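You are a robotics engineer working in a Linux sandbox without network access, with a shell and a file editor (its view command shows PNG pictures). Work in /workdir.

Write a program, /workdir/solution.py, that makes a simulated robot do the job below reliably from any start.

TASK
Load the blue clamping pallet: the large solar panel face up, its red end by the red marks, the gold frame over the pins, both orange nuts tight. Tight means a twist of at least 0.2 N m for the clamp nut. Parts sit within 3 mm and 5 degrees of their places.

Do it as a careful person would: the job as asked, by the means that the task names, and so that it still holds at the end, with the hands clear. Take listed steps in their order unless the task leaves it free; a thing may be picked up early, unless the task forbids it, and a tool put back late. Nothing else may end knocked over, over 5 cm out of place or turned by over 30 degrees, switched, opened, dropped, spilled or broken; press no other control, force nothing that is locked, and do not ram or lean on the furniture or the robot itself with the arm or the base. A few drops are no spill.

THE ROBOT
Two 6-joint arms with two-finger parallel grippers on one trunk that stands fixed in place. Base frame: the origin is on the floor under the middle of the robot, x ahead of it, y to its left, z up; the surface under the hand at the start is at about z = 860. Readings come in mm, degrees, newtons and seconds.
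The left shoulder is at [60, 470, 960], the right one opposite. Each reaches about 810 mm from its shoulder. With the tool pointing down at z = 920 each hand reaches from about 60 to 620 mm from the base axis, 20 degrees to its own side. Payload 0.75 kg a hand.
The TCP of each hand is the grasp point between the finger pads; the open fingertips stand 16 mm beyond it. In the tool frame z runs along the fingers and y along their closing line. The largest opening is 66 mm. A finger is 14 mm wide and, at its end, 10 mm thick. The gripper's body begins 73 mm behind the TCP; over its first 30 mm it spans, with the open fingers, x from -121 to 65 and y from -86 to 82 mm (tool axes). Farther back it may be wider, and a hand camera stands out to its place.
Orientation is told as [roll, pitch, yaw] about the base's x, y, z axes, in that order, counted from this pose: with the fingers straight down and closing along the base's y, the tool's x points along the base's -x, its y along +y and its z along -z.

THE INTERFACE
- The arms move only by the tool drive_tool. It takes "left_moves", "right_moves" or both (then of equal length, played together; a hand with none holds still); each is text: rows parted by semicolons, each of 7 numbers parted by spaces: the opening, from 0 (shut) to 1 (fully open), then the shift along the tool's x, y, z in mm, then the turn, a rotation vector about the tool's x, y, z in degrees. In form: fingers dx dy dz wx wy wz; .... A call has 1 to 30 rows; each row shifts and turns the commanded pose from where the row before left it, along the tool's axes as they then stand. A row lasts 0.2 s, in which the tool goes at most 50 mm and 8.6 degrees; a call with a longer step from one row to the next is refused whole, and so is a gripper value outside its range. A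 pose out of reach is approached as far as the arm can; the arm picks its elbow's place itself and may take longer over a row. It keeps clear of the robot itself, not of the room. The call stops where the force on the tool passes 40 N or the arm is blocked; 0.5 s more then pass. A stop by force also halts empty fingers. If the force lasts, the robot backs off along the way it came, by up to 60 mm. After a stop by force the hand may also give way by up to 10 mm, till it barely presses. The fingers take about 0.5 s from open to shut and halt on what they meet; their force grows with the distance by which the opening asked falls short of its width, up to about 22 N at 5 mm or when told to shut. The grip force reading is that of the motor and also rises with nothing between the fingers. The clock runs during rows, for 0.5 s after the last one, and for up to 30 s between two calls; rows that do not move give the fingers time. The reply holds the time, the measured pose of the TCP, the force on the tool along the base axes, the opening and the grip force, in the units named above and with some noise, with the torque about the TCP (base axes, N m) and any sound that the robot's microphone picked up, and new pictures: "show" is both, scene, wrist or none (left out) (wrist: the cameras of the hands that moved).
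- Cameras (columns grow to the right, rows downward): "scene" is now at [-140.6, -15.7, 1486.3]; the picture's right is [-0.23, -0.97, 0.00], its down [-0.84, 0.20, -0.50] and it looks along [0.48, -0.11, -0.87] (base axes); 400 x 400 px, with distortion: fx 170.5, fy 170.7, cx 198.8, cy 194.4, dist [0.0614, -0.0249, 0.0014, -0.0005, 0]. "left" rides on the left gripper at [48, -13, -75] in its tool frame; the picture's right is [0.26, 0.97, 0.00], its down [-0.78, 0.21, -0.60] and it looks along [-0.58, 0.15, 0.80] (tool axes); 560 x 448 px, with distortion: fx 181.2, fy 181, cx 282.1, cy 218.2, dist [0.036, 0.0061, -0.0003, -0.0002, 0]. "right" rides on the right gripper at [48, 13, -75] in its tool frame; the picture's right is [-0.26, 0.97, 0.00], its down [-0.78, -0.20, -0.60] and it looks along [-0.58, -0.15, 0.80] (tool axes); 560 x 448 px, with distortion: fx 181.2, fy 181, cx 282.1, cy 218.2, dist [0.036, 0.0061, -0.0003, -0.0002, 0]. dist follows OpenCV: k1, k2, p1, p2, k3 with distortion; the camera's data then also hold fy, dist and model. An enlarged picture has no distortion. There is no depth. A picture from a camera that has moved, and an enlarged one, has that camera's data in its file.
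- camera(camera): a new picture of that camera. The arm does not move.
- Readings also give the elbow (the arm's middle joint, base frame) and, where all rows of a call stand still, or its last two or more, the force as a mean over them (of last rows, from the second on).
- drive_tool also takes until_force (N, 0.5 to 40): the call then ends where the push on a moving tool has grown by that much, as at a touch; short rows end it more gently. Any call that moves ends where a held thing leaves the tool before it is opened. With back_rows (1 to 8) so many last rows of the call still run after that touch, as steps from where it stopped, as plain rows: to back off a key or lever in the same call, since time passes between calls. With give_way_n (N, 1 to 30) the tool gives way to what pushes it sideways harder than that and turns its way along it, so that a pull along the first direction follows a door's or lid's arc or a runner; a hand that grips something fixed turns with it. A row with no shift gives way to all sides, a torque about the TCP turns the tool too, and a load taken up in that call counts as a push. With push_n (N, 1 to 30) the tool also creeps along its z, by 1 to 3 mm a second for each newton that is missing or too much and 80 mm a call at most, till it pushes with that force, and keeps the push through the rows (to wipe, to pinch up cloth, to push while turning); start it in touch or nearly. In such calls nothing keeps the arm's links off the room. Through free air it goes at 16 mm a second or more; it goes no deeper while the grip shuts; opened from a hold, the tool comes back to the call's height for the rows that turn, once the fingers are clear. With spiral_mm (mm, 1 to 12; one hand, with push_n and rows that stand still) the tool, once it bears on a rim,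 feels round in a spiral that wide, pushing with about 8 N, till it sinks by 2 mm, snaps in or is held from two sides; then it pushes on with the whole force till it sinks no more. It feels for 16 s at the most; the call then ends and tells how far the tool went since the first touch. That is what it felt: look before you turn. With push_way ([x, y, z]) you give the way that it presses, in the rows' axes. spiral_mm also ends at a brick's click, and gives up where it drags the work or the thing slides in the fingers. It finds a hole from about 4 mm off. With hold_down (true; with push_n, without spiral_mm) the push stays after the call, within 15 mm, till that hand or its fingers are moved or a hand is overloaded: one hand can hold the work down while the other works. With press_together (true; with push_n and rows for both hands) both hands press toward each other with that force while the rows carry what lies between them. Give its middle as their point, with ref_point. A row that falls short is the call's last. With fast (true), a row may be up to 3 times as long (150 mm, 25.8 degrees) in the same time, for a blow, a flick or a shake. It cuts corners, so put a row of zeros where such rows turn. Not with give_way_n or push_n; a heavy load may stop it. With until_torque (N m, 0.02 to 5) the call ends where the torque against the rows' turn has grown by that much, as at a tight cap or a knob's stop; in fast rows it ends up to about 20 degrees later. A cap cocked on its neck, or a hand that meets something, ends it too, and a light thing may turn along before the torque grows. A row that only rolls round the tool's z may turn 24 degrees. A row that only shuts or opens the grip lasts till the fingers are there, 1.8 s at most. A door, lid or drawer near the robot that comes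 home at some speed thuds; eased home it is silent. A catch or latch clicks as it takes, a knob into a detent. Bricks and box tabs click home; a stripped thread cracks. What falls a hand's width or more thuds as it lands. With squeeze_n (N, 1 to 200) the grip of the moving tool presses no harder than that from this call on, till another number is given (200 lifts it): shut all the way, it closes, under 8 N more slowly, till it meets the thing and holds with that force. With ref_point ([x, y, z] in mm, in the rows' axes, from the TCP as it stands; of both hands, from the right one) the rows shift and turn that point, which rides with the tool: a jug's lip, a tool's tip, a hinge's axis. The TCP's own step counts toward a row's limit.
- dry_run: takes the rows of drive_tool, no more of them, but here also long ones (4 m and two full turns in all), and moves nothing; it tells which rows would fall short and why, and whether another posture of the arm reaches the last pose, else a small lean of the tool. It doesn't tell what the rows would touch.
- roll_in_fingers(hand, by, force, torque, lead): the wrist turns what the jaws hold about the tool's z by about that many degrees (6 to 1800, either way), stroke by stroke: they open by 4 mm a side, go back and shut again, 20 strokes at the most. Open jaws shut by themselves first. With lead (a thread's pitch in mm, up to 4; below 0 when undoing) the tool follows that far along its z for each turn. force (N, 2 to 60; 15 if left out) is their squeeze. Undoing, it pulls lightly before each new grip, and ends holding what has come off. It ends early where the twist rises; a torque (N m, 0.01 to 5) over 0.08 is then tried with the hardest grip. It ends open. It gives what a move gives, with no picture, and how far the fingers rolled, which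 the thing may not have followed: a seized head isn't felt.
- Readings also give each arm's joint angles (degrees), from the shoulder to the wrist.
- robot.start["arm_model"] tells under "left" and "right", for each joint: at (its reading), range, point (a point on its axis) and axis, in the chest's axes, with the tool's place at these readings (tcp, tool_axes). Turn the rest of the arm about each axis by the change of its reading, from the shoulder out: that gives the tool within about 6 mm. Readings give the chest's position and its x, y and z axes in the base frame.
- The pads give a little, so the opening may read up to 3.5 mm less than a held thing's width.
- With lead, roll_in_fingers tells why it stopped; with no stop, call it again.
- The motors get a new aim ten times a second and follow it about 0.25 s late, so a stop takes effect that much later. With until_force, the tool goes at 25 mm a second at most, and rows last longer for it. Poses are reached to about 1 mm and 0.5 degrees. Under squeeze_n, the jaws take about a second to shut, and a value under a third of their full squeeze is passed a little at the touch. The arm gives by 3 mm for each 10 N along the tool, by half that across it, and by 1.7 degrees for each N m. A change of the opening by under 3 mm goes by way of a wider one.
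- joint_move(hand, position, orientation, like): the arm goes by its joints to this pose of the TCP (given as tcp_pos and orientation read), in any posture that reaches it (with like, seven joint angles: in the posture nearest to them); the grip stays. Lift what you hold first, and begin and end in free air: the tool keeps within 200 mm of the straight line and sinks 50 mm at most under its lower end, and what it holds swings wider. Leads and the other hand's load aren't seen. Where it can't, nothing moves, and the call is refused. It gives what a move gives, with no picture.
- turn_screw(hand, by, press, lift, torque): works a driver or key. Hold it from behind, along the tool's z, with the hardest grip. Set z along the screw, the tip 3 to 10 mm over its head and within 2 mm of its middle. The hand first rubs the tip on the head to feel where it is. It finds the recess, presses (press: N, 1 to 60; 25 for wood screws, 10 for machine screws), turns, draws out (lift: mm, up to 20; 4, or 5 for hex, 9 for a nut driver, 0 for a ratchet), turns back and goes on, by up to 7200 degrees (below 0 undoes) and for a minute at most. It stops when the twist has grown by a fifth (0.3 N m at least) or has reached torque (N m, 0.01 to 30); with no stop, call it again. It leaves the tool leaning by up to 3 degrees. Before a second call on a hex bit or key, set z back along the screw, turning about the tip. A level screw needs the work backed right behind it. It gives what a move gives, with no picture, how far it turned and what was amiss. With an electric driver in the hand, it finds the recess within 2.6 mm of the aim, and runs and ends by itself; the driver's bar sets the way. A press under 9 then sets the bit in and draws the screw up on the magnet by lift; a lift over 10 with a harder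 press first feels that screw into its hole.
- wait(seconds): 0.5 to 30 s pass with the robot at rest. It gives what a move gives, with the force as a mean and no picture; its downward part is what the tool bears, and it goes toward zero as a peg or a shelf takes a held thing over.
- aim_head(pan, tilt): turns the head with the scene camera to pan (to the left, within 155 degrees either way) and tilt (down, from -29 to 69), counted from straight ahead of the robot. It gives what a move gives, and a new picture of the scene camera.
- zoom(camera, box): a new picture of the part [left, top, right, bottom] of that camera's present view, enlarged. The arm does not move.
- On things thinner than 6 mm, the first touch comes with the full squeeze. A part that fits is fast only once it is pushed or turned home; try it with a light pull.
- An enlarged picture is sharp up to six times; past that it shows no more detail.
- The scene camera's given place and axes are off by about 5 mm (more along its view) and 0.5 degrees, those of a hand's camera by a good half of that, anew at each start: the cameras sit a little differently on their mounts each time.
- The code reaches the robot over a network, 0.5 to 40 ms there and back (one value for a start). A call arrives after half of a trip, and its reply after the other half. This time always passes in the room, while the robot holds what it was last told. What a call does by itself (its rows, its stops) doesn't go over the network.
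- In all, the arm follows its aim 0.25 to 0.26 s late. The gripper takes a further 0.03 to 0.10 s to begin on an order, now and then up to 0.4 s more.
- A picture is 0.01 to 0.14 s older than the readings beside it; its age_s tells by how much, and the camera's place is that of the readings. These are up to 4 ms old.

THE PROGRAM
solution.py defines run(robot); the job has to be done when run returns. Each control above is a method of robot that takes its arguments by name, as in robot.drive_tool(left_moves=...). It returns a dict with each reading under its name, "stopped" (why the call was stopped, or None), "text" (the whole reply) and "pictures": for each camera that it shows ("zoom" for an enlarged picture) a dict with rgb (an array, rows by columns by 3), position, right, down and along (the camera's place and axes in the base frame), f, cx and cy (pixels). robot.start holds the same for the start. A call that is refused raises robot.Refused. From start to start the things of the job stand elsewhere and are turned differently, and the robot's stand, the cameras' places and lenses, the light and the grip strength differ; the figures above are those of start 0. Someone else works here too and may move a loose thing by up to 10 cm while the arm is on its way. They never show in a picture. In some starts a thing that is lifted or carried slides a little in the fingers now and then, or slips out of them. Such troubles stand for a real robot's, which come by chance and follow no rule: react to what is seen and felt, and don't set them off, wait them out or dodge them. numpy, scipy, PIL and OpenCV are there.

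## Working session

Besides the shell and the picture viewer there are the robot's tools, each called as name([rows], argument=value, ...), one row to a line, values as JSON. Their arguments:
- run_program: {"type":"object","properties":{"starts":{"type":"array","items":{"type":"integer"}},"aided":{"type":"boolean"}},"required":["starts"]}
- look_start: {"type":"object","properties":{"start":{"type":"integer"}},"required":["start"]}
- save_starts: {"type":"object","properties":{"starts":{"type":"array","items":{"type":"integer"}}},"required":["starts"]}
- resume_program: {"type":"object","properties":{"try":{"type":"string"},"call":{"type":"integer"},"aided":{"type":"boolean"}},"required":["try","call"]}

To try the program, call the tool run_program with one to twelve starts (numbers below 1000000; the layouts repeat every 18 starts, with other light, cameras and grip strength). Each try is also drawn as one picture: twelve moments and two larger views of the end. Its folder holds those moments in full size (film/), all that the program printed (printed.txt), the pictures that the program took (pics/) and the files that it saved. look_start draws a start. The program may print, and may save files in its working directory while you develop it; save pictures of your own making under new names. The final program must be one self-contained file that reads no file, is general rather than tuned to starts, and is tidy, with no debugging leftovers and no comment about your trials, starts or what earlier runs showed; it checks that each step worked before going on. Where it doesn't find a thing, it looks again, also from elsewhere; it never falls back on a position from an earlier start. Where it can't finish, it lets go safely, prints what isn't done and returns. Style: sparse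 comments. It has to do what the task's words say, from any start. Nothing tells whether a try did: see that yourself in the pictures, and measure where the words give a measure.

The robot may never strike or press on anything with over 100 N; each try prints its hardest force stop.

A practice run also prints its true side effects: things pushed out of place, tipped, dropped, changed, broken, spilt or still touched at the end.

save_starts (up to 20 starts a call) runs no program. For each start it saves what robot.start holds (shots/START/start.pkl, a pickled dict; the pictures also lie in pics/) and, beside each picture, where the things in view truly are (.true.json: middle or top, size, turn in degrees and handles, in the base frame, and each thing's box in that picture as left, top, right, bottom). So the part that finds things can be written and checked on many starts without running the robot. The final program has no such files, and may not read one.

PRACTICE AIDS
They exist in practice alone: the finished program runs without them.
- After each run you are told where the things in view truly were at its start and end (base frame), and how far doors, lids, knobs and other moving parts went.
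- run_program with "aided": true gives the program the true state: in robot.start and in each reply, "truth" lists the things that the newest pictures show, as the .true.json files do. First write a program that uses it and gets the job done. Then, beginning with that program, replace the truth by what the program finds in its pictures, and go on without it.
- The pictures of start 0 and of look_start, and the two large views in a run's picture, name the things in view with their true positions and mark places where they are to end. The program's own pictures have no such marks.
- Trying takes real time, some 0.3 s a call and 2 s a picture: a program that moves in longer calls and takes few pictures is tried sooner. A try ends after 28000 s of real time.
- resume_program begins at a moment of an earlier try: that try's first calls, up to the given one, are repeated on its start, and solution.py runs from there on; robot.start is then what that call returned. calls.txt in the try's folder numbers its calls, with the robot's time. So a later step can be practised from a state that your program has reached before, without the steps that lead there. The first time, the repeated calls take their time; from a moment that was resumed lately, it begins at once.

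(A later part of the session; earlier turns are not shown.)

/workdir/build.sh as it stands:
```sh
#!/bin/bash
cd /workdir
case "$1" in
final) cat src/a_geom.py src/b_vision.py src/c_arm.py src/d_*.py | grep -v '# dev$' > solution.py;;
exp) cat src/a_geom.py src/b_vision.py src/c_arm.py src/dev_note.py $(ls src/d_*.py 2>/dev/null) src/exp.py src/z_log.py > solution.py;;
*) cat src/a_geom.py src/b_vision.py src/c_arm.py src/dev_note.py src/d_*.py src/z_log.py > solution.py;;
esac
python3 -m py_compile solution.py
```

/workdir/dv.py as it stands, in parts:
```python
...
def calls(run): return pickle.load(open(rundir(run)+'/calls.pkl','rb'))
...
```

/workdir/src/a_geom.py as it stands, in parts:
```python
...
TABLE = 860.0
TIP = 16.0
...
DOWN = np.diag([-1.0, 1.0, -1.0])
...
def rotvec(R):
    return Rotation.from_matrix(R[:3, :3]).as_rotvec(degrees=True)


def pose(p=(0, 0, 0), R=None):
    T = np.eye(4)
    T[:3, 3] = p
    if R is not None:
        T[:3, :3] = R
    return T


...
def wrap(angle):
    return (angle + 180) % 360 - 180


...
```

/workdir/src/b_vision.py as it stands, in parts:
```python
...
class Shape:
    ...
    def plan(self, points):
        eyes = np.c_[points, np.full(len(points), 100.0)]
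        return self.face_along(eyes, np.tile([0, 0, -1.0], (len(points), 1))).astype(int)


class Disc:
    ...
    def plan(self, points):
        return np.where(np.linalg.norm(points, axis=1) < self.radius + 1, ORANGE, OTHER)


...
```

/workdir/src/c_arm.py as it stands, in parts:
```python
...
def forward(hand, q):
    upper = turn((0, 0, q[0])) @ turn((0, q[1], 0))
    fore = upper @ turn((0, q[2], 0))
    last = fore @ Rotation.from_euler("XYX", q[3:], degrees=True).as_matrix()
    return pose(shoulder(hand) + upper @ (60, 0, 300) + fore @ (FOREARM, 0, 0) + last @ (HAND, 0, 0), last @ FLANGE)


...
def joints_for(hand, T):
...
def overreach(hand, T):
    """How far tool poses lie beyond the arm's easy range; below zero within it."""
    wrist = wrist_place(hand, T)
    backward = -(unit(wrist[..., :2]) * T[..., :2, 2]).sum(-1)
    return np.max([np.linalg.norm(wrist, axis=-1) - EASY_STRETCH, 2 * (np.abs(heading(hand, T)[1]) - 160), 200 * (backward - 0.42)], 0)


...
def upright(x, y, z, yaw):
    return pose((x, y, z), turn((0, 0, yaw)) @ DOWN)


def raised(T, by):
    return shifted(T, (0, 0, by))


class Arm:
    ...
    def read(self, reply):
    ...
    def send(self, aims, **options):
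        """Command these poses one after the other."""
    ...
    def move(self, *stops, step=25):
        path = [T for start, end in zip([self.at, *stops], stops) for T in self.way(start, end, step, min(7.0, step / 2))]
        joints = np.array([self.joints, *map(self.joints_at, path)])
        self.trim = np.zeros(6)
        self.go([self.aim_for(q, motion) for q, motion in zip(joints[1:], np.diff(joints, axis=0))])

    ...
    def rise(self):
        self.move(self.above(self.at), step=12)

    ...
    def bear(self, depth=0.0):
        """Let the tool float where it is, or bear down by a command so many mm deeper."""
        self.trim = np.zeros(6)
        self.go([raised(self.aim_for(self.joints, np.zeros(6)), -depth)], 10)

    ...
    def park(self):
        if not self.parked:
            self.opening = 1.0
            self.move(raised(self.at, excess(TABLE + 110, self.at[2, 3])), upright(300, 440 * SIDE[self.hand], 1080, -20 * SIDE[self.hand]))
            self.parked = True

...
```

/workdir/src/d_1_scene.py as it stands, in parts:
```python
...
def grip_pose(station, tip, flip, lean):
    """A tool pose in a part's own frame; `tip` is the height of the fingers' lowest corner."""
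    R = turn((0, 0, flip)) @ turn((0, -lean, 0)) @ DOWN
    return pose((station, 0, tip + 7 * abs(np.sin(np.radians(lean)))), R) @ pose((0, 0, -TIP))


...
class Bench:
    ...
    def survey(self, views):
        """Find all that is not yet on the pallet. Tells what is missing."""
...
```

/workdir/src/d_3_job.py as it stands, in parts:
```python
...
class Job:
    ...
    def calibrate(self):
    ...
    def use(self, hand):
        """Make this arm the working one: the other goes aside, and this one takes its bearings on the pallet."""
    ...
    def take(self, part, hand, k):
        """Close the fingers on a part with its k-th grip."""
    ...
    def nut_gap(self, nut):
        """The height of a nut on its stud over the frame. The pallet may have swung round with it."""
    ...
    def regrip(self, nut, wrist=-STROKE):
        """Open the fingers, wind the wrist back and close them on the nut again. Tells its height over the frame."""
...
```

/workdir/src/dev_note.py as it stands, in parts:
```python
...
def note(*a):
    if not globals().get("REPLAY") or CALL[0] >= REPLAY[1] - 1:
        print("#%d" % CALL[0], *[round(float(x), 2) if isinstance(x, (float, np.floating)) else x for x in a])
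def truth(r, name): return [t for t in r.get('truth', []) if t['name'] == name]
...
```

```bash
cd /workdir && ls runs | tail -8; ls runs/035*/ | head -20; cat runs/035*/printed.txt | tail -30 | cut -c1-260; python3 - <<'E'
import pickle,glob
c=pickle.load(open(glob.glob('runs/035*/calls.pkl')[0],'rb'))
print(len(c))
for n,k,r in c[::-1]:
    if r.get('truth'):
        for t in r['truth']: print({a:b for a,b in t.items()})
        break
E
```

```text
032_start0
032_start13
032_start5
033_start0
033_start13
033_start5
034_start0
035_start0
calls.pkl
calls.txt
film
film.png
log.txt
pics
printed.txt
solution.py
views.pkl
#460 stopped left stopped in row 1 (left hand): the held thing left the tool; the commanded pose is now the measured one [359.46  24.18 887.65] [ 4.7
#460 TROUBLE the left arm was stopped: stopped in row 1 (left hand): the held thing left the tool; the commanded pose is now the measured one
#519 TROUBLE the pallet is not where it was
#577 TROUBLE the pallet is not where it was
#678 stopped left stopped in row 1 (left hand): the held thing left the tool; the commanded pose is now the measured one [351.68  28.61 905.34] [  8.
#678 TROUBLE the left arm was stopped: stopped in row 1 (left hand): the held thing left the tool; the commanded pose is now the measured one
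#715 TROUBLE the pallet is not where it was
#856 TIGHT 1.0 0.05
#1135 stopped left stopped in row 1 (left hand): the held thing left the tool; the commanded pose is now the measured one [402.12  80.03 906.45] [-0.8
#1135 TROUBLE the left arm was stopped: stopped in row 1 (left hand): the held thing left the tool; the commanded pose is now the measured one
#1248 stopped left stopped in row 1 (left hand): the held thing left the tool; the commanded pose is now the measured one [417.8   75.49 907.26] [-2.6
#1248 TROUBLE the left arm was stopped: stopped in row 1 (left hand): the held thing left the tool; the commanded pose is now the measured one
#1284 TROUBLE the pallet is not where it was
#1422 stopped left stopped in row 1 (left hand): the held thing left the tool; the commanded pose is now the measured one [358.8   32.98 907.21] [  6.
#1422 TROUBLE the left arm was stopped: stopped in row 1 (left hand): the held thing left the tool; the commanded pose is now the measured one
#1538 stopped left stopped in row 1 (left hand): the held thing left the tool; the commanded pose is now the measured one [368.53  32.08 906.79] [ 5.4
#1538 TROUBLE the left arm was stopped: stopped in row 1 (left hand): the held thing left the tool; the commanded pose is now the measured one
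#1646 stopped left stopped in row 1 (left hand): the held thing left the tool; the commanded pose is now the measured one [378.54  29.34 906.64] [  7.
#1646 TROUBLE the left arm was stopped: stopped in row 1 (left hand): the held thing left the tool; the commanded pose is now the measured one
#1758 stopped left stopped in row 1 (left hand): the held thing left the tool; the commanded pose is now the measured one [386.08  30.35 905.99] [ 6.6
#1758 TROUBLE the left arm was stopped: stopped in row 1 (left hand): the held thing left the tool; the commanded pose is now the measured one
#1759 stopped left stopped in row 1 (left hand): the held thing left the tool; the commanded pose is now the measured one [386.08  30.35 905.99] [ 5.3
Not done: nut. Last trouble: the left arm was stopped: stopped in row 1 (left hand): the held thing left the tool; the commanded pose is now the measu

1763
{'name': 'clamping pallet', 'centre': [401.0, -3.0, 878.0], 'size': [156.0, 85.0, 36.0], 'yaw': -82.0, 'tilt': 0, 'foot_top_z': [860.0, 896.0]}
{'name': 'large solar panel', 'centre': [401.0, -2.0, 879.0], 'size': [80.0, 50.0, 3.0], 'yaw': -82.0, 'tilt': 0, 'foot_top_z': [878.0, 881.0]}
{'name': 'clamp frame', 'centre': [401.0, -3.0, 885.0], 'size': [148.0, 56.0, 8.0], 'yaw': -82.0, 'tilt': 0, 'foot_top_z': [881.0, 889.0]}
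{'name': 'clamp nut', 'centre': [410.0, -63.0, 896.0], 'size': [25.0, 25.0, 14.0], 'yaw': -83.0, 'tilt': 0, 'foot_top_z': [889.0, 903.0]}
{'name': 'clamp nut', 'centre': [392.0, 57.0, 896.0], 'size': [25.0, 25.0, 14.0], 'yaw': 12.0, 'tilt': 0, 'foot_top_z': [889.0, 903.0]}
{'name': 'ribbed parts board', 'centre': [338.0, -259.0, 867.0], 'size': [150.0, 100.0, 14.0], 'yaw': -92.0, 'tilt': 0, 'foot_top_z': [860.0, 874.0]}
{'name': 'rubber stamp', 'centre': [555.0, -362.0, 890.0], 'size': [40.0, 26.0, 60.0], 'yaw': -2.0, 'tilt': 0, 'foot_top_z': [860.0, 920.0]}
{'name': 'ink pad', 'centre': [553.0, -300.0, 865.0], 'size': [64.0, 46.0, 11.0], 'yaw': -90.0, 'tilt': 0, 'foot_top_z': [860.0, 870.0]}
{'name': 'wiping sponge', 'centre': [550.0, -222.0, 871.0], 'corners': [[574.0, -248.0, 871.0], [567.0, -192.0, 871.0], [527.0, -196.0, 871.0], [533.0, -252.0, 871.0]], 'top_z': 882.0}
{'name': 'emergency stop button', 'centre': [575.0, -130.0, 939.0], 'handles': [[575.0, -130.0, 945.0]], 'moves': 'slides', 'axis': [0.0, 0.0, -1.0], 'now': 0.0, 'shut_open': [0.0, 8.0]}
{'name': 'pass bin', 'centre': [680.0, -315.0, 877.0], 'size': [110.0, 80.0, 35.0], 'yaw': -90.0, 'tilt': 0, 'foot_top_z': [860.0, 895.0]}
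```

```bash
cd /workdir && grep -E "light|TAKE|TIGHT|nut at" runs/035_start0/log.txt | awk '{n=substr($1,2)+0; if(n>=380) print}' | sed 's/array//g; s/  */ /g' | cut -c1-130 | grep -v "nut at" | head -90
```

```text
#380 light q6 -146 T 0.34 e6 1.1 fz 6 w 23.7 tip 5.6 pal -85 rel 11
#382 light q6 -140 T 0.10 e6 0.5 fz 0 w 23.7 tip 5.6 pal -89 rel 10
#384 light q6 -136 T 0.23 e6 1.0 fz -0 w 23.7 tip 6.1 pal -93 rel 10
#386 light q6 -130 T 0.20 e6 0.7 fz -0 w 23.7 tip 6.6 pal -98 rel 9
#471 TAKE nut left 0 [0. 0. 5. 0. 0. 0.]
#505 light q6 -156 T 0.25 e6 1.1 fz 6 w 24.1 tip 4.9 pal -116 rel 9
#507 light q6 -151 T 0.14 e6 0.8 fz 10 w 24.0 tip 4.4 pal -116 rel 9
#509 light q6 -146 T 0.18 e6 1.2 fz 2 w 23.7 tip 4.4 pal -116 rel 8
#511 light q6 -142 T 0.26 e6 1.5 fz 0 w 23.6 tip 4.4 pal -118 rel 8
#513 light q6 -136 T 0.25 e6 1.1 fz 6 w 23.6 tip 4.4 pal -122 rel 8
#515 light q6 -132 T 0.35 e6 1.7 fz 6 w 23.6 tip 3.5 pal -124 rel 7
#530 TAKE nut left 0 [0. 0. 5. 0. 0. 0.]
#563 light q6 -155 T 0.22 e6 1.3 fz 9 w 24.0 tip 4.5 pal -132 rel 7
#565 light q6 -151 T 0.35 e6 1.7 fz 5 w 24.0 tip 4.0 pal -132 rel 6
#567 light q6 -146 T 0.40 e6 1.7 fz 9 w 24.0 tip 4.0 pal -136 rel 5
#569 light q6 -140 T 0.32 e6 1.3 fz 8 w 24.1 tip 3.4 pal -138 rel 4
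#571 light q6 -135 T 0.33 e6 1.2 fz 3 w 24.2 tip 3.5 pal -139 rel 4
#573 light q6 -130 T 0.24 e6 1.0 fz 7 w 24.3 tip 2.5 pal -140 rel 3
#588 TAKE nut left 0 [0. 0. 5. 0. 0. 0.]
#615 light q6 -156 T 0.24 e6 1.0 fz 4 w 24.2 tip 4.4 pal -147 rel 3
#617 light q6 -150 T 0.26 e6 0.6 fz 6 w 24.3 tip 3.9 pal -147 rel 2
#619 light q6 -145 T 0.17 e6 0.5 fz 5 w 24.3 tip 3.9 pal -147 rel 2
#621 light q6 -140 T 0.10 e6 0.2 fz 3 w 24.0 tip 3.9 pal -147 rel 2
#623 light q6 -136 T 0.19 e6 0.8 fz 0 w 23.9 tip 3.9 pal -148 rel 2
#625 light q6 -131 T 0.33 e6 1.0 fz 8 w 23.8 tip 3.4 pal -151 rel 2
#689 TAKE nut left 0 [0. 0. 5. 0. 0. 0.]
#726 TAKE nut right 0 [0. 0. 5. 0. 0. 0.]
#749 light q6 -156 T 0.23 e6 1.1 fz 6 w 24.4 tip 7.4 pal -98 rel 13
#751 light q6 -150 T 0.14 e6 1.1 fz 11 w 24.4 tip 7.4 pal -98 rel 13
#753 light q6 -146 T 0.14 e6 1.2 fz 0 w 23.7 tip 7.4 pal -98 rel 13
#755 light q6 -141 T 0.20 e6 1.4 fz 8 w 23.7 tip 7.5 pal -98 rel 13
#757 light q6 -136 T 0.23 e6 1.6 fz 13 w 24.0 tip 7.6 pal -99 rel 12
#759 light q6 -131 T 0.25 e6 1.4 fz 0 w 24.0 tip 7.6 pal -103 rel 11
#856 TIGHT 1.0 0.05
#861 TAKE pallet right 16 [ 35. 0. 13.22 15.69 -0. 179.32]
#889 TAKE nut left 6 [ 0. 0. 5. 0. 0. 60.]
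#1067 light q6 -156 T 0.16 e6 1.0 fz 6 w 23.7 tip 7.8 pal -116 rel -63
#1069 light q6 -151 T 0.15 e6 1.1 fz -1 w 23.7 tip 7.8 pal -116 rel -68
#1071 light q6 -146 T 0.16 e6 1.1 fz -4 w 23.7 tip 7.8 pal -116 rel -73
#1073 light q6 -141 T 0.15 e6 1.2 fz -4 w 23.7 tip 7.8 pal -116 rel -77
#1075 light q6 -136 T 0.18 e6 1.1 fz -2 w 23.7 tip 7.8 pal -116 rel -82
#1077 light q6 -131 T 0.17 e6 0.9 fz -0 w 23.7 tip 7.8 pal -117 rel -87
#1146 TAKE nut left 0 [0. 0. 5. 0. 0. 0.]
#1182 light q6 -156 T 0.21 e6 1.0 fz 10 w 24.0 tip 7.6 pal -113 rel -116
#1184 light q6 -151 T 0.20 e6 0.9 fz 11 w 24.0 tip 7.5 pal -113 rel -121
#1186 light q6 -146 T 0.20 e6 1.1 fz 12 w 24.0 tip 7.3 pal -113 rel -126
#1188 light q6 -141 T 0.22 e6 1.1 fz 6 w 24.0 tip 7.3 pal -113 rel -130
#1190 light q6 -136 T 0.22 e6 1.2 fz 11 w 24.0 tip 6.8 pal -113 rel -135
#1192 light q6 -131 T 0.24 e6 1.1 fz 12 w 24.0 tip 7.2 pal -113 rel -140
#1259 TAKE nut left 0 [0. 0. 5. 0. 0. 0.]
#1295 TAKE pallet right 10 [35. 0. 12. 0. 0. 0.]
#1335 TAKE nut left 0 [0. 0. 5. 0. 0. 0.]
#1360 light q6 -155 T 0.21 e6 1.1 fz 7 w 23.7 tip 8.5 pal -89 rel -156
#1362 light q6 -150 T 0.22 e6 0.9 fz 8 w 23.7 tip 8.5 pal -89 rel -161
#1364 light q6 -145 T 0.21 e6 1.1 fz 10 w 23.7 tip 8.0 pal -89 rel -165
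#1366 light q6 -140 T 0.24 e6 1.1 fz 4 w 23.7 tip 8.0 pal -89 rel -170
#1368 light q6 -135 T 0.26 e6 1.0 fz 5 w 23.7 tip 8.0 pal -89 rel -175
#1370 light q6 -130 T 0.25 e6 1.1 fz 2 w 23.7 tip 8.0 pal -89 rel -179
#1433 TAKE nut left 0 [0. 0. 5. 0. 0. 0.]
#1467 light q6 -155 T 0.16 e6 0.8 fz 1 w 23.5 tip 6.8 pal -87 rel 173
#1469 light q6 -150 T 0.24 e6 0.5 fz 2 w 23.5 tip 6.9 pal -88 rel 169
#1471 light q6 -145 T 0.27 e6 0.7 fz 8 w 23.5 tip 6.9 pal -88 rel 164
#1473 light q6 -140 T 0.22 e6 0.6 fz 8 w 23.5 tip 6.9 pal -88 rel 159
#1475 light q6 -135 T 0.26 e6 0.8 fz 4 w 23.5 tip 6.9 pal -88 rel 155
#1477 light q6 -130 T 0.25 e6 0.8 fz 5 w 23.5 tip 6.9 pal -88 rel 150
#1549 TAKE nut left 0 [0. 0. 5. 0. 0. 0.]
#1584 light q6 -156 T 0.25 e6 1.4 fz 4 w 23.6 tip 9.1 pal -86 rel 144
#1586 light q6 -151 T 0.26 e6 1.2 fz 7 w 23.6 tip 9.1 pal -86 rel 140
#1588 light q6 -146 T 0.25 e6 1.3 fz 5 w 23.6 tip 9.1 pal -86 rel 135
#1590 light q6 -140 T 0.28 e6 1.0 fz 4 w 23.6 tip 8.8 pal -87 rel 131
#1592 light q6 -136 T 0.31 e6 1.1 fz 8 w 23.6 tip 8.9 pal -87 rel 126
#1594 light q6 -131 T 0.26 e6 1.3 fz 4 w 23.6 tip 8.4 pal -87 rel 122
#1657 TAKE nut left 0 [0. 0. 5. 0. 0. 0.]
#1693 light q6 -155 T 0.30 e6 1.4 fz 7 w 23.7 tip 5.7 pal -85 rel 114
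#1695 light q6 -150 T 0.26 e6 1.1 fz 10 w 23.7 tip 5.6 pal -85 rel 109
#1697 light q6 -145 T 0.32 e6 1.2 fz 8 w 23.7 tip 5.6 pal -85 rel 105
#1699 light q6 -140 T 0.31 e6 1.4 fz 2 w 23.7 tip 5.6 pal -85 rel 100
#1701 light q6 -135 T 0.30 e6 1.2 fz 0 w 23.7 tip 5.6 pal -86 rel 96
#1703 light q6 -130 T 0.28 e6 1.3 fz 1 w 23.7 tip 5.6 pal -86 rel 91
```

```bash
cd /workdir && cat > tz.py <<'E'
import pickle,glob,sys
for run in sys.argv[1:]:
    c=pickle.load(open(glob.glob('runs/%s*/calls.pkl'%run)[0],'rb'))
    last=None
    for i,(n,k,r) in enumerate(c):
        t=r.get('truth')
        if not t: continue
        f=[x for x in t if x['name']=='clamp frame']
        if not f or f[0]['centre'][2]<880 or f[0]['centre'][2]>890: continue
        p=[x for x in t if x['name']=='large solar panel']
        s=(f[0]['tilt'],tuple(f[0]['foot_top_z']),tuple(sorted((x['foot_top_z'][0],x['tilt']) for x in t if x['name']=='clamp nut' and 885<x['centre'][2]<899)), p and tuple(p[0]['foot_top_z']))
        if s!=last: print(run,i,s)
        last=s
E
python3 tz.py 035_start0 | head -50
```

```text
035_start0 174 (0, (883.0, 892.0), (), (878.0, 881.0))
035_start0 175 (0, (883.0, 891.0), (), (878.0, 881.0))
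035_start0 176 (0, (882.0, 891.0), (), (878.0, 881.0))
035_start0 177 (0, (881.0, 889.0), (), (878.0, 881.0))
035_start0 299 (0, (881.0, 889.0), ((891.0, 0),), (878.0, 881.0))
035_start0 307 (0, (881.0, 889.0), ((890.0, 0),), (878.0, 881.0))
035_start0 332 (0, (881.0, 889.0), ((889.0, 0),), (878.0, 881.0))
035_start0 340 (0, (881.0, 889.0), ((890.0, 0),), (878.0, 881.0))
035_start0 341 (0, (881.0, 889.0), ((889.0, 0),), (878.0, 881.0))
035_start0 354 (0, (881.0, 890.0), ((889.0, 0),), (878.0, 881.0))
035_start0 355 (1, (880.0, 890.0), ((889.0, 0),), (878.0, 882.0))
035_start0 357 (1, (880.0, 891.0), ((889.0, 0),), (878.0, 882.0))
035_start0 367 (1, (880.0, 891.0), ((888.0, 0),), (878.0, 882.0))
035_start0 373 (1, (880.0, 891.0), ((889.0, 0),), (878.0, 882.0))
035_start0 374 (1, (880.0, 891.0), ((888.0, 0),), (878.0, 882.0))
035_start0 392 (1, (880.0, 891.0), ((889.0, 0),), (878.0, 882.0))
035_start0 393 (1, (880.0, 891.0), ((888.0, 0),), (878.0, 882.0))
035_start0 414 (1, (880.0, 891.0), ((888.0, 0),), (878.0, 881.0))
035_start0 418 (1, (880.0, 891.0), ((888.0, 0),), (878.0, 882.0))
035_start0 420 (1, (880.0, 891.0), ((888.0, 0),), (878.0, 881.0))
035_start0 458 (1, (880.0, 890.0), ((888.0, 0),), (878.0, 882.0))
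035_start0 462 (1, (880.0, 891.0), ((888.0, 0),), (878.0, 882.0))
035_start0 552 (1, (880.0, 891.0), ((889.0, 0),), (878.0, 882.0))
035_start0 553 (1, (880.0, 891.0), ((888.0, 0),), (878.0, 882.0))
035_start0 646 (1, (880.0, 891.0), ((888.0, 0),), (878.0, 881.0))
035_start0 679 (1, (880.0, 891.0), ((888.0, 0),), (878.0, 882.0))
035_start0 704 (1, (880.0, 891.0), ((888.0, 0),), (878.0, 881.0))
035_start0 705 (1, (880.0, 891.0), ((888.0, 0),), (878.0, 882.0))
035_start0 708 (1, (880.0, 891.0), ((889.0, 0),), (878.0, 882.0))
035_start0 710 (1, (880.0, 891.0), ((888.0, 0),), (878.0, 882.0))
035_start0 711 (1, (880.0, 891.0), ((888.0, 0),), (878.0, 881.0))
035_start0 714 (1, (880.0, 891.0), ((889.0, 0),), (878.0, 881.0))
035_start0 718 (1, (880.0, 891.0), ((889.0, 0),), (878.0, 882.0))
035_start0 735 (1, (881.0, 891.0), ((889.0, 0),), (878.0, 882.0))
035_start0 737 (1, (880.0, 891.0), ((889.0, 0),), (878.0, 882.0))
035_start0 738 (1, (880.0, 891.0), ((888.0, 0),), (878.0, 882.0))
035_start0 746 (1, (882.0, 891.0), ((890.0, 1),), (879.0, 883.0))
035_start0 747 (1, (880.0, 891.0), ((888.0, 0),), (878.0, 882.0))
035_start0 793 (1, (880.0, 891.0), ((888.0, 0),), (878.0, 881.0))
035_start0 861 (1, (880.0, 891.0), ((888.0, 0),), (878.0, 882.0))
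035_start0 932 (1, (880.0, 891.0), ((889.0, 1),), (878.0, 883.0))
035_start0 933 (1, (880.0, 891.0), ((888.0, 0),), (878.0, 882.0))
035_start0 982 (1, (880.0, 891.0), ((888.0, 0), (891.0, 0)), (878.0, 882.0))
035_start0 985 (1, (880.0, 891.0), ((888.0, 0),), (878.0, 882.0))
035_start0 987 (1, (880.0, 891.0), ((888.0, 0), (891.0, 0)), (878.0, 882.0))
035_start0 1009 (1, (880.0, 891.0), ((888.0, 0), (890.0, 0)), (878.0, 882.0))
035_start0 1025 (1, (880.0, 890.0), ((888.0, 0), (890.0, 0)), (878.0, 882.0))
035_start0 1037 (0, (880.0, 890.0), ((888.0, 0), (890.0, 0)), (878.0, 881.0))
035_start0 1039 (0, (881.0, 890.0), ((888.0, 0), (890.0, 0)), (878.0, 881.0))
035_start0 1050 (1, (881.0, 890.0), ((889.0, 0), (890.0, 0)), (878.0, 882.0))
```

```bash
cd /workdir
cat > src/exp.py <<'E'
REPLAY=None
def taus(a):
    T0 = forward(a.hand, a.joints); out = []
    for e in np.eye(6):
        T1 = forward(a.hand, a.joints + 0.01 * e); s = np.radians(0.01)
        out.append(((T1[:3, 3] - T0[:3, 3]) / 1000 @ a.force + np.radians(rotvec(T1[:3, :3] @ T0[:3, :3].T)) @ np.array(a.reply[a.hand + "_wrist_torque"])) / s)
    return np.array(out)
def goq(a, q):
    q0 = joints_for(a.hand, a.aim); n = int(np.abs(wrap(q - q0)).max() / 4) + 1
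    a.send([forward(a.hand, q0 + wrap(q - q0) * k / n) for k in range(1, n + 1)])
def wiggle(a, tag, js):
    for j in js:
        q = joints_for(a.hand, a.aim); res = []
        for sign in (1, -1, -1, 1):
            got = []
            for k in range(7):
                q[j] += sign * 1.2; goq(a, q)
                got.append((taus(a)[j], wrap(q - a.joints)[j]))
            res.append(np.mean(got[3:], 0))
        res = np.array(res); up, dn = res[[0, 3]].mean(0), res[[1, 2]].mean(0)
        note("TIGHT", tag, "j%d" % (j + 1), "centre %.3f half %.3f | lead centre %.2f half %.2f w %.1f" % ((up[0] + dn[0]) / 2, (up[0] - dn[0]) / 2, (up[1] + dn[1]) / 2, (up[1] - dn[1]) / 2, a.width))
def poses(a, tag):
    q = joints_for(a.hand, upright(400, 200, 1060, -40)); goq(a, q)
    wiggle(a, tag + " vert", (1, 2, 4, 5))
    q2 = q.copy(); q2[4] -= 65; goq(a, q2); note("q", a.joints)
    wiggle(a, tag + " tilt", (4, 5))
    goq(a, q)
def run(robot):
    job = Job(robot); job.calibrate(); job.survey()
    a = job.use("left"); p = job.bench.pallet
    a.park(); poses(a, "empty")
    p.grips = np.array([grip_pose(0, 11, f, 0) for f in (0, 180)]); p.costs = np.zeros(2); p.width = 34; p.opening = 48
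    k = int(np.argmin([overreach("left", p.T @ g) for g in p.grips]))
    job.take(p, "left", k); a.rise(); a.move(raised(a.at, 80))
    poses(a, "pallet")
E
./build.sh exp
```

```text
(no output)
```

run_program(starts=[0])

```text
start 0: the program ran to its end; ended at 161 s after 190 calls; force stops 0; side effects: none; picture: runs/036_start0/film.png
truly, at the start (base frame, mm): clamping pallet middle [358.0, -75.0, 878.0], turned 7.0 degrees; large solar panel middle [311.0, -206.0, 875.0], turned -82.0 degrees; clamp frame middle [420.0, 52.0, 864.0], turned -8.0 degrees; clamp nut middle [450.0, 145.0, 867.0], turned 6.0 degrees; clamp nut middle [434.0, 196.0, 867.0], turned -55.0 degrees; ribbed parts board middle [338.0, -259.0, 867.0], turned -92.0 degrees; emergency stop button middle [575.0, -130.0, 939.0], slid to 0.0 (shut 0.0, open 8.0); wiping sponge middle [550.0, -222.0, 871.0]; main switch middle [575.0, -65.0, 923.0], turned to 90.0 degrees (shut 0.0, open 90.0); ink pad middle [553.0, -300.0, 865.0], turned -90.0 degrees; reset button middle [575.0, -10.0, 917.0], slid to -0.0 (shut 0.0, open 4.0); belt switch middle [575.0, 155.0, 924.0], turned to 50.0 degrees (shut 0.0, open 100.0); stopper switch middle [575.0, 100.0, 924.0], turned to 0.0 degrees (shut 0.0, open 90.0); rubber stamp middle [555.0, -362.0, 890.0], turned -2.0 degrees; clamp switch middle [575.0, 45.0, 924.0], turned to 0.0 degrees (shut 0.0, open 90.0); antistatic brush middle [692.0, -222.0, 869.0], turned 10.0 degrees
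truly, at the end (base frame, mm): clamping pallet middle [358.0, -75.0, 878.0], turned 7.0 degrees; large solar panel middle [311.0, -206.0, 875.0], turned -82.0 degrees; clamp frame middle [420.0, 52.0, 864.0], turned -8.0 degrees; clamp nut middle [450.0, 145.0, 867.0], turned 6.0 degrees; clamp nut middle [434.0, 196.0, 867.0], turned -55.0 degrees; ribbed parts board middle [338.0, -259.0, 867.0], turned -92.0 degrees; reset button middle [575.0, -10.0, 917.0], slid to -0.0 (shut 0.0, open 4.0); clamp switch middle [575.0, 45.0, 924.0], turned to 0.0 degrees (shut 0.0, open 90.0); emergency stop button middle [575.0, -130.0, 939.0], slid to 0.0 (shut 0.0, open 8.0); stopper switch middle [575.0, 100.0, 924.0], turned to 0.0 degrees (shut 0.0, open 90.0); wiping sponge middle [550.0, -222.0, 871.0]; belt switch middle [575.0, 155.0, 924.0], turned to 50.0 degrees (shut 0.0, open 100.0); rubber stamp middle [555.0, -362.0, 890.0], turned -2.0 degrees; ink pad middle [553.0, -300.0, 865.0], turned -90.0 degrees; antistatic brush middle [692.0, -222.0, 869.0], turned 10.0 degrees; solar panel middle [750.0, -30.0, 861.0], turned -82.0 degrees
truly, parts that move: emergency stop button slides from 0 (shut) to 8 (open) mm: 0 at the start, 0 to 0 on the way, 0 at the end; main switch turns from 0 (shut) to 90 (open) degrees: 90 at the start, 90 to 90 on the way, 90 at the end; reset button slides from 0 (shut) to 4 (open) mm: -0 at the start, -0 to -0 on the way, -0 at the end; belt switch turns from 0 (shut) to 100 (open) degrees: 50 at the start, 50 to 50 on the way, 50 at the end; stopper switch turns from 0 (shut) to 90 (open) degrees: 0 at the start, 0 to 0 on the way, 0 at the end; clamp switch turns from 0 (shut) to 90 (open) degrees: 0 at the start, 0 to 0 on the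 way, 0 at the end; test button slides from 0 (shut) to 4 (open) mm: -0 at the start, -0 to -0 on the way, -0 at the end
#46 TIGHT empty vert j2 centre 0.447 half -0.747 | lead centre -1.33 half 1.11 w 65.7
#74 TIGHT empty vert j3 centre 0.875 half -2.567 | lead centre 0.03 half 0.35 w 65.7
#102 TIGHT empty vert j5 centre 0.368 half 0.223 | lead centre -1.20 half 0.25 w 65.7
#130 TIGHT empty vert j6 centre -0.007 half -0.026 | lead centre 0.05 half 0.27 w 65.7
#159 TIGHT empty tilt j5 centre -0.101 half -0.286 | lead centre -1.08 half 0.47 w 65.7
#187 TIGHT empty tilt j6 centre 0.004 half -0.016 | lead centre -0.15 half 0.31 w 65.7
TROUBLE CRASH 7, in take     raise Trouble("the %s needs another grip" % part.name) <run_path>.Trouble: the pallet needs another grip
```

```bash
cd /workdir && python3 - <<'E'
s=open('src/exp.py').read()
s=s.replace('upright(400, 200, 1060, -40)','upright(450, -200, 1000, 40)').replace('"left"','"right"').replace("(1, 2, 4, 5)","(1, 2, 4)").replace('(4, 5))\n    goq','(4,))\n    goq').replace("q2[4] -= 65","q2[4] -= 60")
s=s.replace("    job.take(p,","    job.plan.taking = lambda part: np.zeros((2, 2))\n    job.take(p,")
open('src/exp.py','w').write(s)
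E
./build.sh exp
```

```text
(no output)
```

run_program(starts=[0])

```text
start 0: the program ran to its end; ended at 156 s after 184 calls; force stops 0; side effects: none; picture: runs/037_start0/film.png
truly, at the start (base frame, mm): clamping pallet middle [358.0, -75.0, 878.0], turned 7.0 degrees; large solar panel middle [311.0, -206.0, 875.0], turned -82.0 degrees; clamp frame middle [420.0, 52.0, 864.0], turned -8.0 degrees; clamp nut middle [450.0, 145.0, 867.0], turned 6.0 degrees; clamp nut middle [434.0, 196.0, 867.0], turned -55.0 degrees; ribbed parts board middle [338.0, -259.0, 867.0], turned -92.0 degrees; emergency stop button middle [575.0, -130.0, 939.0], slid to 0.0 (shut 0.0, open 8.0); wiping sponge middle [550.0, -222.0, 871.0]; main switch middle [575.0, -65.0, 923.0], turned to 90.0 degrees (shut 0.0, open 90.0); ink pad middle [553.0, -300.0, 865.0], turned -90.0 degrees; reset button middle [575.0, -10.0, 917.0], slid to -0.0 (shut 0.0, open 4.0); belt switch middle [575.0, 155.0, 924.0], turned to 50.0 degrees (shut 0.0, open 100.0); stopper switch middle [575.0, 100.0, 924.0], turned to 0.0 degrees (shut 0.0, open 90.0); rubber stamp middle [555.0, -362.0, 890.0], turned -2.0 degrees; clamp switch middle [575.0, 45.0, 924.0], turned to 0.0 degrees (shut 0.0, open 90.0); antistatic brush middle [692.0, -222.0, 869.0], turned 10.0 degrees
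truly, at the end (base frame, mm): clamping pallet middle [444.0, -208.0, 885.0], turned 43.0 degrees; large solar panel middle [310.0, -206.0, 875.0], turned -82.0 degrees; clamp frame middle [420.0, 52.0, 864.0], turned -8.0 degrees; clamp nut middle [450.0, 145.0, 867.0], turned 6.0 degrees; clamp nut middle [434.0, 196.0, 867.0], turned -55.0 degrees; emergency stop button middle [575.0, -130.0, 939.0], slid to 0.0 (shut 0.0, open 8.0); wiping sponge middle [550.0, -222.0, 871.0]; ribbed parts board middle [337.0, -259.0, 867.0], turned -92.0 degrees; ink pad middle [553.0, -300.0, 865.0], turned -90.0 degrees; main switch middle [575.0, -65.0, 923.0], turned to 90.0 degrees (shut 0.0, open 90.0); rubber stamp middle [555.0, -362.0, 890.0], turned -2.0 degrees; reset button middle [575.0, -10.0, 917.0], slid to -0.0 (shut 0.0, open 4.0); clamp switch middle [575.0, 45.0, 924.0], turned to 0.0 degrees (shut 0.0, open 90.0); pass bin middle [680.0, -315.0, 877.0], turned -90.0 degrees; antistatic brush middle [692.0, -222.0, 869.0], turned 10.0 degrees; stopper switch middle [575.0, 100.0, 924.0], turned to 0.0 degrees (shut 0.0, open 90.0)
truly, parts that move: emergency stop button slides from 0 (shut) to 8 (open) mm: 0 at the start, 0 to 0 on the way, 0 at the end; main switch turns from 0 (shut) to 90 (open) degrees: 90 at the start, 90 to 90 on the way, 90 at the end; reset button slides from 0 (shut) to 4 (open) mm: -0 at the start, -0 to -0 on the way, -0 at the end; belt switch turns from 0 (shut) to 100 (open) degrees: 50 at the start, 50 to 50 on the way, 50 at the end; stopper switch turns from 0 (shut) to 90 (open) degrees: 0 at the start, 0 to 0 on the way, 0 at the end; clamp switch turns from 0 (shut) to 90 (open) degrees: 0 at the start, 0 to 0 on the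 way, 0 at the end
#46 TIGHT empty vert j2 centre 0.254 half -0.354 | lead centre -1.30 half 1.03 w 66.1
#74 TIGHT empty vert j3 centre 0.874 half -2.706 | lead centre -0.36 half 0.25 w 66.1
#102 TIGHT empty vert j5 centre 0.381 half -0.585 | lead centre 0.10 half 0.43 w 66.1
#131 TIGHT empty tilt j5 centre 0.466 half -0.144 | lead centre -0.15 half 0.44 w 66.1
#184 stopped right stopped in row 1 (right hand): the held thing left the tool; the commanded pose is now the measured one [ 437.42 -209.42 1046.2 ] [
    raise Trouble("the %s arm was stopped: %s" % (self.hand, self.reply["stopped"]))
<run_path>.Trouble: the right arm was stopped: stopped in row 1 (right hand): the held thing left the tool; the commanded pose is now the measured one
TROUBLE CRASH rm was stopped: stopped in row 1 (right hand): the held thing left the tool; the commanded pose is now the measured one
```

```bash
cd /workdir && cat jl.py | head -40; python3 - <<'E'
import pickle,glob
import numpy as np
c=pickle.load(open(glob.glob('runs/037*/calls.pkl')[0],'rb'))
for i in list(range(19,47,2))+list(range(47,75,2))+list(range(75,103,2)):
    n,k,r=c[i]
    if 'right_ft_force' in r: print(i,r['right_ft_force'],r['right_wrist_torque'],[r['right_joint angles'][j] for j in (1,3,5)])
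E
```

```text
exec(open('dv.py').read())
def jq(r,h):
    s=-SIDE[h];return np.array(r[h+"_joint angles"])[[0,1,3,4,5,6]]*(s,1,1,s,1,s)-(0,0,90,0,0,0)
def track(run):
    c=calls(run);aim={h:forward(h,jq(c[0][2],h)) for h in SIDE};q={h:jq(c[0][2],h) for h in SIDE};cq=dict(q);out=[]
    for i,(n,k,r) in enumerate(c):
        if n=='joint_move':
            h=k['hand'];aim[h]=upright(*k['position'],0);q[h]=jq(r,h);cq[h]=q[h]
        if n!='drive_tool': continue
        for h in SIDE:
            if h+'_moves' in k:
                for row in k[h+'_moves'].split(';'): aim[h]=aim[h]@twist(np.array(row.split(),float)[1:])
                q1=jq(r,h)
                if r['stopped']: aim[h]=forward(h,q1)
                c1=joints_for(h,aim[h]);c1=q1+wrap(c1-q1)
                out.append((i,h,q1,q1-q[h],c1-q1,c1-cq[h],np.array(r[h+'_ft_force']),r));q[h]=q1;cq[h]=c1
    return out
if __name__=='__main__':
    np.set_printoptions(formatter={'float':lambda x:'%5.1f'%x})
    for i,h,q,dq,e,dc,f,r in track(sys.argv[1]):
        if int(sys.argv[2])<=i<=int(sys.argv[3]): print(i,h[0],'dc',np.clip(dc,-9.9,9.9),'dq',np.clip(dq,-9.9,9.9),'e',e,'f',f,'p',forward(h,q)[:3,3],r[h+'_width'])
19 [-6.8, -4.3, -0.2] [-0.09, 0.23, 0.0] [25.0, 68.7, 88.4]
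21 [-10.0, -7.0, -2.7] [0.24, -0.21, -0.02] [27.6, 68.8, 88.0]
23 [0.4, -0.4, 3.5] [-0.1, 0.26, 0.01] [29.7, 68.9, 88.0]
25 [-2.6, -1.3, 1.8] [0.04, 0.04, 0.01] [32.3, 69.0, 87.7]
27 [12.0, 7.1, -0.6] [-0.08, 0.25, 0.02] [32.0, 69.0, 87.9]
29 [13.1, 9.8, 1.5] [-0.23, 0.2, 0.0] [29.3, 69.2, 87.7]
31 [5.4, 4.0, -3.1] [0.1, -0.05, 0.01] [27.2, 69.2, 87.8]
33 [4.5, 3.2, -3.3] [0.18, -0.25, -0.02] [24.8, 69.4, 87.6]
35 [1.7, 1.6, -4.7] [0.1, -0.06, -0.05] [22.1, 69.8, 87.5]
37 [3.1, 2.6, -2.9] [0.04, -0.04, -0.04] [20.0, 69.0, 88.2]
39 [7.1, 4.2, -0.4] [0.06, 0.03, 0.03] [17.4, 69.0, 88.1]
41 [-6.4, -5.5, -3.1] [0.16, -0.24, -0.01] [17.5, 69.4, 87.8]
43 [-9.8, -5.6, -2.4] [-0.07, -0.09, 0.0] [20.2, 69.3, 87.9]
45 [-6.2, -4.9, -1.6] [-0.04, 0.09, 0.02] [22.6, 69.1, 87.8]
47 [2.8, 2.1, 4.5] [-0.1, 0.15, -0.04] [24.0, 69.6, 87.9]
49 [3.9, 2.7, 5.0] [-0.14, 0.26, -0.01] [24.1, 72.2, 87.9]
51 [3.9, 2.6, 2.6] [-0.07, 0.16, -0.02] [24.1, 74.8, 87.8]
53 [2.7, 2.6, 3.4] [0.25, -0.18, -0.02] [24.2, 76.9, 87.8]
55 [-9.8, -6.3, -3.7] [0.11, -0.27, 0.0] [24.2, 75.3, 87.8]
57 [-8.3, -6.6, -2.9] [-0.04, -0.05, 0.02] [24.2, 73.0, 87.9]
59 [-8.9, -5.9, -3.9] [0.06, -0.02, 0.01] [24.1, 70.1, 88.3]
61 [-11.3, -7.3, -4.5] [0.07, -0.21, -0.02] [24.1, 68.0, 88.1]
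63 [-11.0, -8.6, -4.9] [0.16, -0.26, -0.03] [24.1, 65.3, 88.3]
65 [-11.3, -8.0, -6.5] [0.15, -0.3, -0.06] [24.1, 63.1, 88.1]
67 [-7.8, -6.1, -4.2] [-0.05, -0.02, -0.03] [24.1, 61.0, 88.0]
69 [6.3, 4.0, 4.0] [-0.21, 0.26, 0.01] [24.2, 63.2, 87.6]
71 [6.9, 4.5, 4.0] [-0.16, 0.27, 0.03] [24.2, 65.9, 87.5]
73 [-1.1, -1.0, -0.1] [0.16, -0.21, 0.03] [24.2, 67.7, 87.7]
75 [2.6, 2.6, 1.2] [0.17, -0.22, 0.01] [24.2, 69.0, 88.7]
77 [0.0, 0.3, -0.4] [0.19, -0.24, -0.01] [24.2, 69.2, 91.2]
79 [4.0, 4.1, 1.7] [0.17, -0.28, 0.01] [24.2, 69.4, 93.1]
81 [-7.4, -6.1, -4.5] [0.16, -0.23, 0.0] [24.2, 69.4, 96.1]
83 [-4.9, -3.0, 0.1] [-0.17, 0.18, -0.01] [24.2, 69.2, 94.2]
85 [-2.2, -2.2, 0.2] [-0.19, 0.18, -0.03] [24.3, 69.2, 91.8]
87 [0.2, 0.1, 1.7] [-0.2, 0.21, 0.03] [24.3, 69.2, 89.3]
89 [-0.3, -0.9, 1.1] [-0.24, 0.22, 0.05] [24.3, 69.2, 87.0]
91 [1.6, 0.2, 2.0] [-0.21, 0.2, 0.02] [24.3, 69.2, 84.4]
93 [-9.7, -7.3, -3.5] [-0.24, 0.21, 0.0] [24.3, 69.1, 82.5]
95 [4.9, 2.3, 2.7] [-0.12, 0.32, 0.03] [24.3, 69.0, 79.5]
97 [-3.2, -2.9, -1.0] [0.1, -0.28, 0.03] [24.3, 69.2, 81.5]
99 [-7.8, -5.6, -2.8] [0.25, -0.18, -0.01] [24.3, 69.2, 83.9]
101 [-3.6, -2.4, -1.1] [0.09, -0.28, -0.04] [24.3, 69.3, 86.2]
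```

```bash
cd /workdir
cat > src/exp.py <<'E'
REPLAY=None
def state(a):
    r = a.reply
    if not truth(r, "clamping pallet"): r = a.robot.camera(camera=a.hand)
    p = truth(r, "clamping pallet")[0]; n = min(truth(r, "clamp nut"), key=lambda t: np.hypot(*(t["centre"][:2] - a.at[:2, 3])))
    return p["yaw"], wrap(n["yaw"] - p["yaw"])
def resync(a):
    r = a.reply; h = a.hand
    try:
        a.read(a.robot.joint_move(hand=h, position=r[h + "_tcp_pos"], orientation=r[h + "_orientation"], like=r[h + "_joint angles"]))
        a.aim = pose(r[h + "_tcp_pos"], Rotation.from_euler("xyz", r[h + "_orientation"], degrees=True).as_matrix() @ DOWN)
    except a.robot.Refused as e: note("refused", e); a.aim = forward(h, a.joints)
def tighten(self):
    a = self.arm; nut = [n for n in self.bench.nuts if n.seat is not None and not n.done][0]
    second = any(n.done for n in self.bench.nuts)
    thr, push, fresh = 0.1, 3, True
    for k in range(34 if second else 14):
        p0, r0 = state(a); q0 = a.joints[5]; t0 = a.reply["clock"]
        rows = ";".join(["0 0 0 0 0 0 0"] * 3 + ["0 0 0 0 0 0 3"] * 8)
        a.read(a.robot.drive_tool(**{a.hand + "_moves": rows}, push_n=push, until_torque=thr))
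        stop = a.reply["stopped"]; p1, r1 = state(a); tip = a.at[2, 3] - TIP - TABLE - 29
        note("tw", "push %d thr %.2f dq %.0f T %.2f fz %.0f w %.1f tip %.1f pal %d nut %d dt %.1f" % (push, thr, a.joints[5] - q0, a.torque, a.force[2], a.width, tip, wrap(p1 - p0), wrap(r1 - r0), a.reply["clock"] - t0), (stop or "")[:70])
        if k < 2: note("text", a.reply["text"][:500].replace("\n", " "))
        if stop and "torque" in stop: thr += 0.04
        elif abs(wrap(p1 - p0)) > 6: push += 2
        if thr > 0.39 or push > 11: break
        if not stop: resync(a)
        else: a.aim = forward(a.hand, a.joints)
        a.bear()
        self.nut_gap(nut) if abs(wrap(p1 - p0)) > 6 else 0
        if tip < 3.5 or a.joints[5] > 130: self.regrip(nut)
    if not a.reply["stopped"]: resync(a)
    else: a.aim = forward(a.hand, a.joints)
    if second: raise SystemExit
    return 1.0
Job.tighten = tighten
_r0 = run
def run(robot):
    try: _r0(robot)
    except SystemExit: pass
E
./build.sh exp
```

```text
(no output)
```

run_program(starts=[0], aided=true)

```text
start 0: the program ran to its end; ended at 862 s after 957 calls; force stops 0; side effects: none; picture: runs/038_start0/film.png
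truly, at the start (base frame, mm): clamping pallet middle [358.0, -75.0, 878.0], turned 7.0 degrees; large solar panel middle [311.0, -206.0, 875.0], turned -82.0 degrees; clamp frame middle [420.0, 52.0, 864.0], turned -8.0 degrees; clamp nut middle [450.0, 145.0, 867.0], turned 6.0 degrees; clamp nut middle [434.0, 196.0, 867.0], turned -55.0 degrees; ribbed parts board middle [338.0, -259.0, 867.0], turned -92.0 degrees; emergency stop button middle [575.0, -130.0, 939.0], slid to 0.0 (shut 0.0, open 8.0); wiping sponge middle [550.0, -222.0, 871.0]; main switch middle [575.0, -65.0, 923.0], turned to 90.0 degrees (shut 0.0, open 90.0); ink pad middle [553.0, -300.0, 865.0], turned -90.0 degrees; reset button middle [575.0, -10.0, 917.0], slid to -0.0 (shut 0.0, open 4.0); belt switch middle [575.0, 155.0, 924.0], turned to 50.0 degrees (shut 0.0, open 100.0); stopper switch middle [575.0, 100.0, 924.0], turned to 0.0 degrees (shut 0.0, open 90.0); rubber stamp middle [555.0, -362.0, 890.0], turned -2.0 degrees; clamp switch middle [575.0, 45.0, 924.0], turned to 0.0 degrees (shut 0.0, open 90.0); antistatic brush middle [692.0, -222.0, 869.0], turned 10.0 degrees
truly, at the end (base frame, mm): clamping pallet middle [340.0, -29.0, 878.0], turned -8.0 degrees; large solar panel middle [341.0, -30.0, 879.0], turned -7.0 degrees; clamp frame middle [341.0, 22.0, 880.0], turned -18.0 degrees; clamp nut middle [450.0, 145.0, 867.0], turned 6.0 degrees; clamp nut middle [434.0, 196.0, 867.0], turned -55.0 degrees; ribbed parts board middle [339.0, -259.0, 867.0], turned -89.0 degrees; rubber stamp middle [555.0, -362.0, 890.0], turned -2.0 degrees; ink pad middle [553.0, -300.0, 865.0], turned -90.0 degrees; wiping sponge middle [550.0, -222.0, 871.0]; belt switch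 middle [575.0, 155.0, 924.0], turned to 50.0 degrees (shut 0.0, open 100.0); emergency stop button middle [575.0, -130.0, 939.0], slid to 0.0 (shut 0.0, open 8.0); pass bin middle [680.0, -315.0, 877.0], turned -90.0 degrees
truly, parts that move: emergency stop button slides from 0 (shut) to 8 (open) mm: 0 at the start, 0 to 0 on the way, 0 at the end; main switch turns from 0 (shut) to 90 (open) degrees: 90 at the start, 90 to 90 on the way, 90 at the end; reset button slides from 0 (shut) to 4 (open) mm: -0 at the start, -0 to -0 on the way, -0 at the end; belt switch turns from 0 (shut) to 100 (open) degrees: 50 at the start, 50 to 50 on the way, 50 at the end; stopper switch turns from 0 (shut) to 90 (open) degrees: 0 at the start, 0 to 0 on the way, 0 at the end; clamp switch turns from 0 (shut) to 90 (open) degrees: 0 at the start, 0 to 0 on the way, 0 at the end; supplies cupboard door turns from 0 (shut) to 110 (open) degrees: 0 at the start, 0 to 0 on the way, 0 at the end
#43 TROUBLE the panel is not held
#130 TROUBLE the panel does not go into its place
#181 TROUBLE the panel is not where it was
#288 TROUBLE the panel does not go into its place
#368 TROUBLE the panel is not where it was
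#486 TROUBLE the panel does not go into its place
#590 TROUBLE the panel does not go into its place
#692 TROUBLE the panel does not go into its place
#795 TROUBLE the panel does not go into its place
#945 stopped left stopped in row 1 (left hand): the held thing left the tool; the commanded pose is now the measured one [327.94 -33.94 922.13] [-5.
#945 TROUBLE the left arm was stopped: stopped in row 1 (left hand): the held thing left the tool; the commanded pose is now the measured one
#953 TROUBLE the frame cannot be brought to the pallet
#957 TROUBLE the frame cannot be brought to the pallet
Not done: frame, nut, nut. Last trouble: the frame cannot be brought to the pallet.
```

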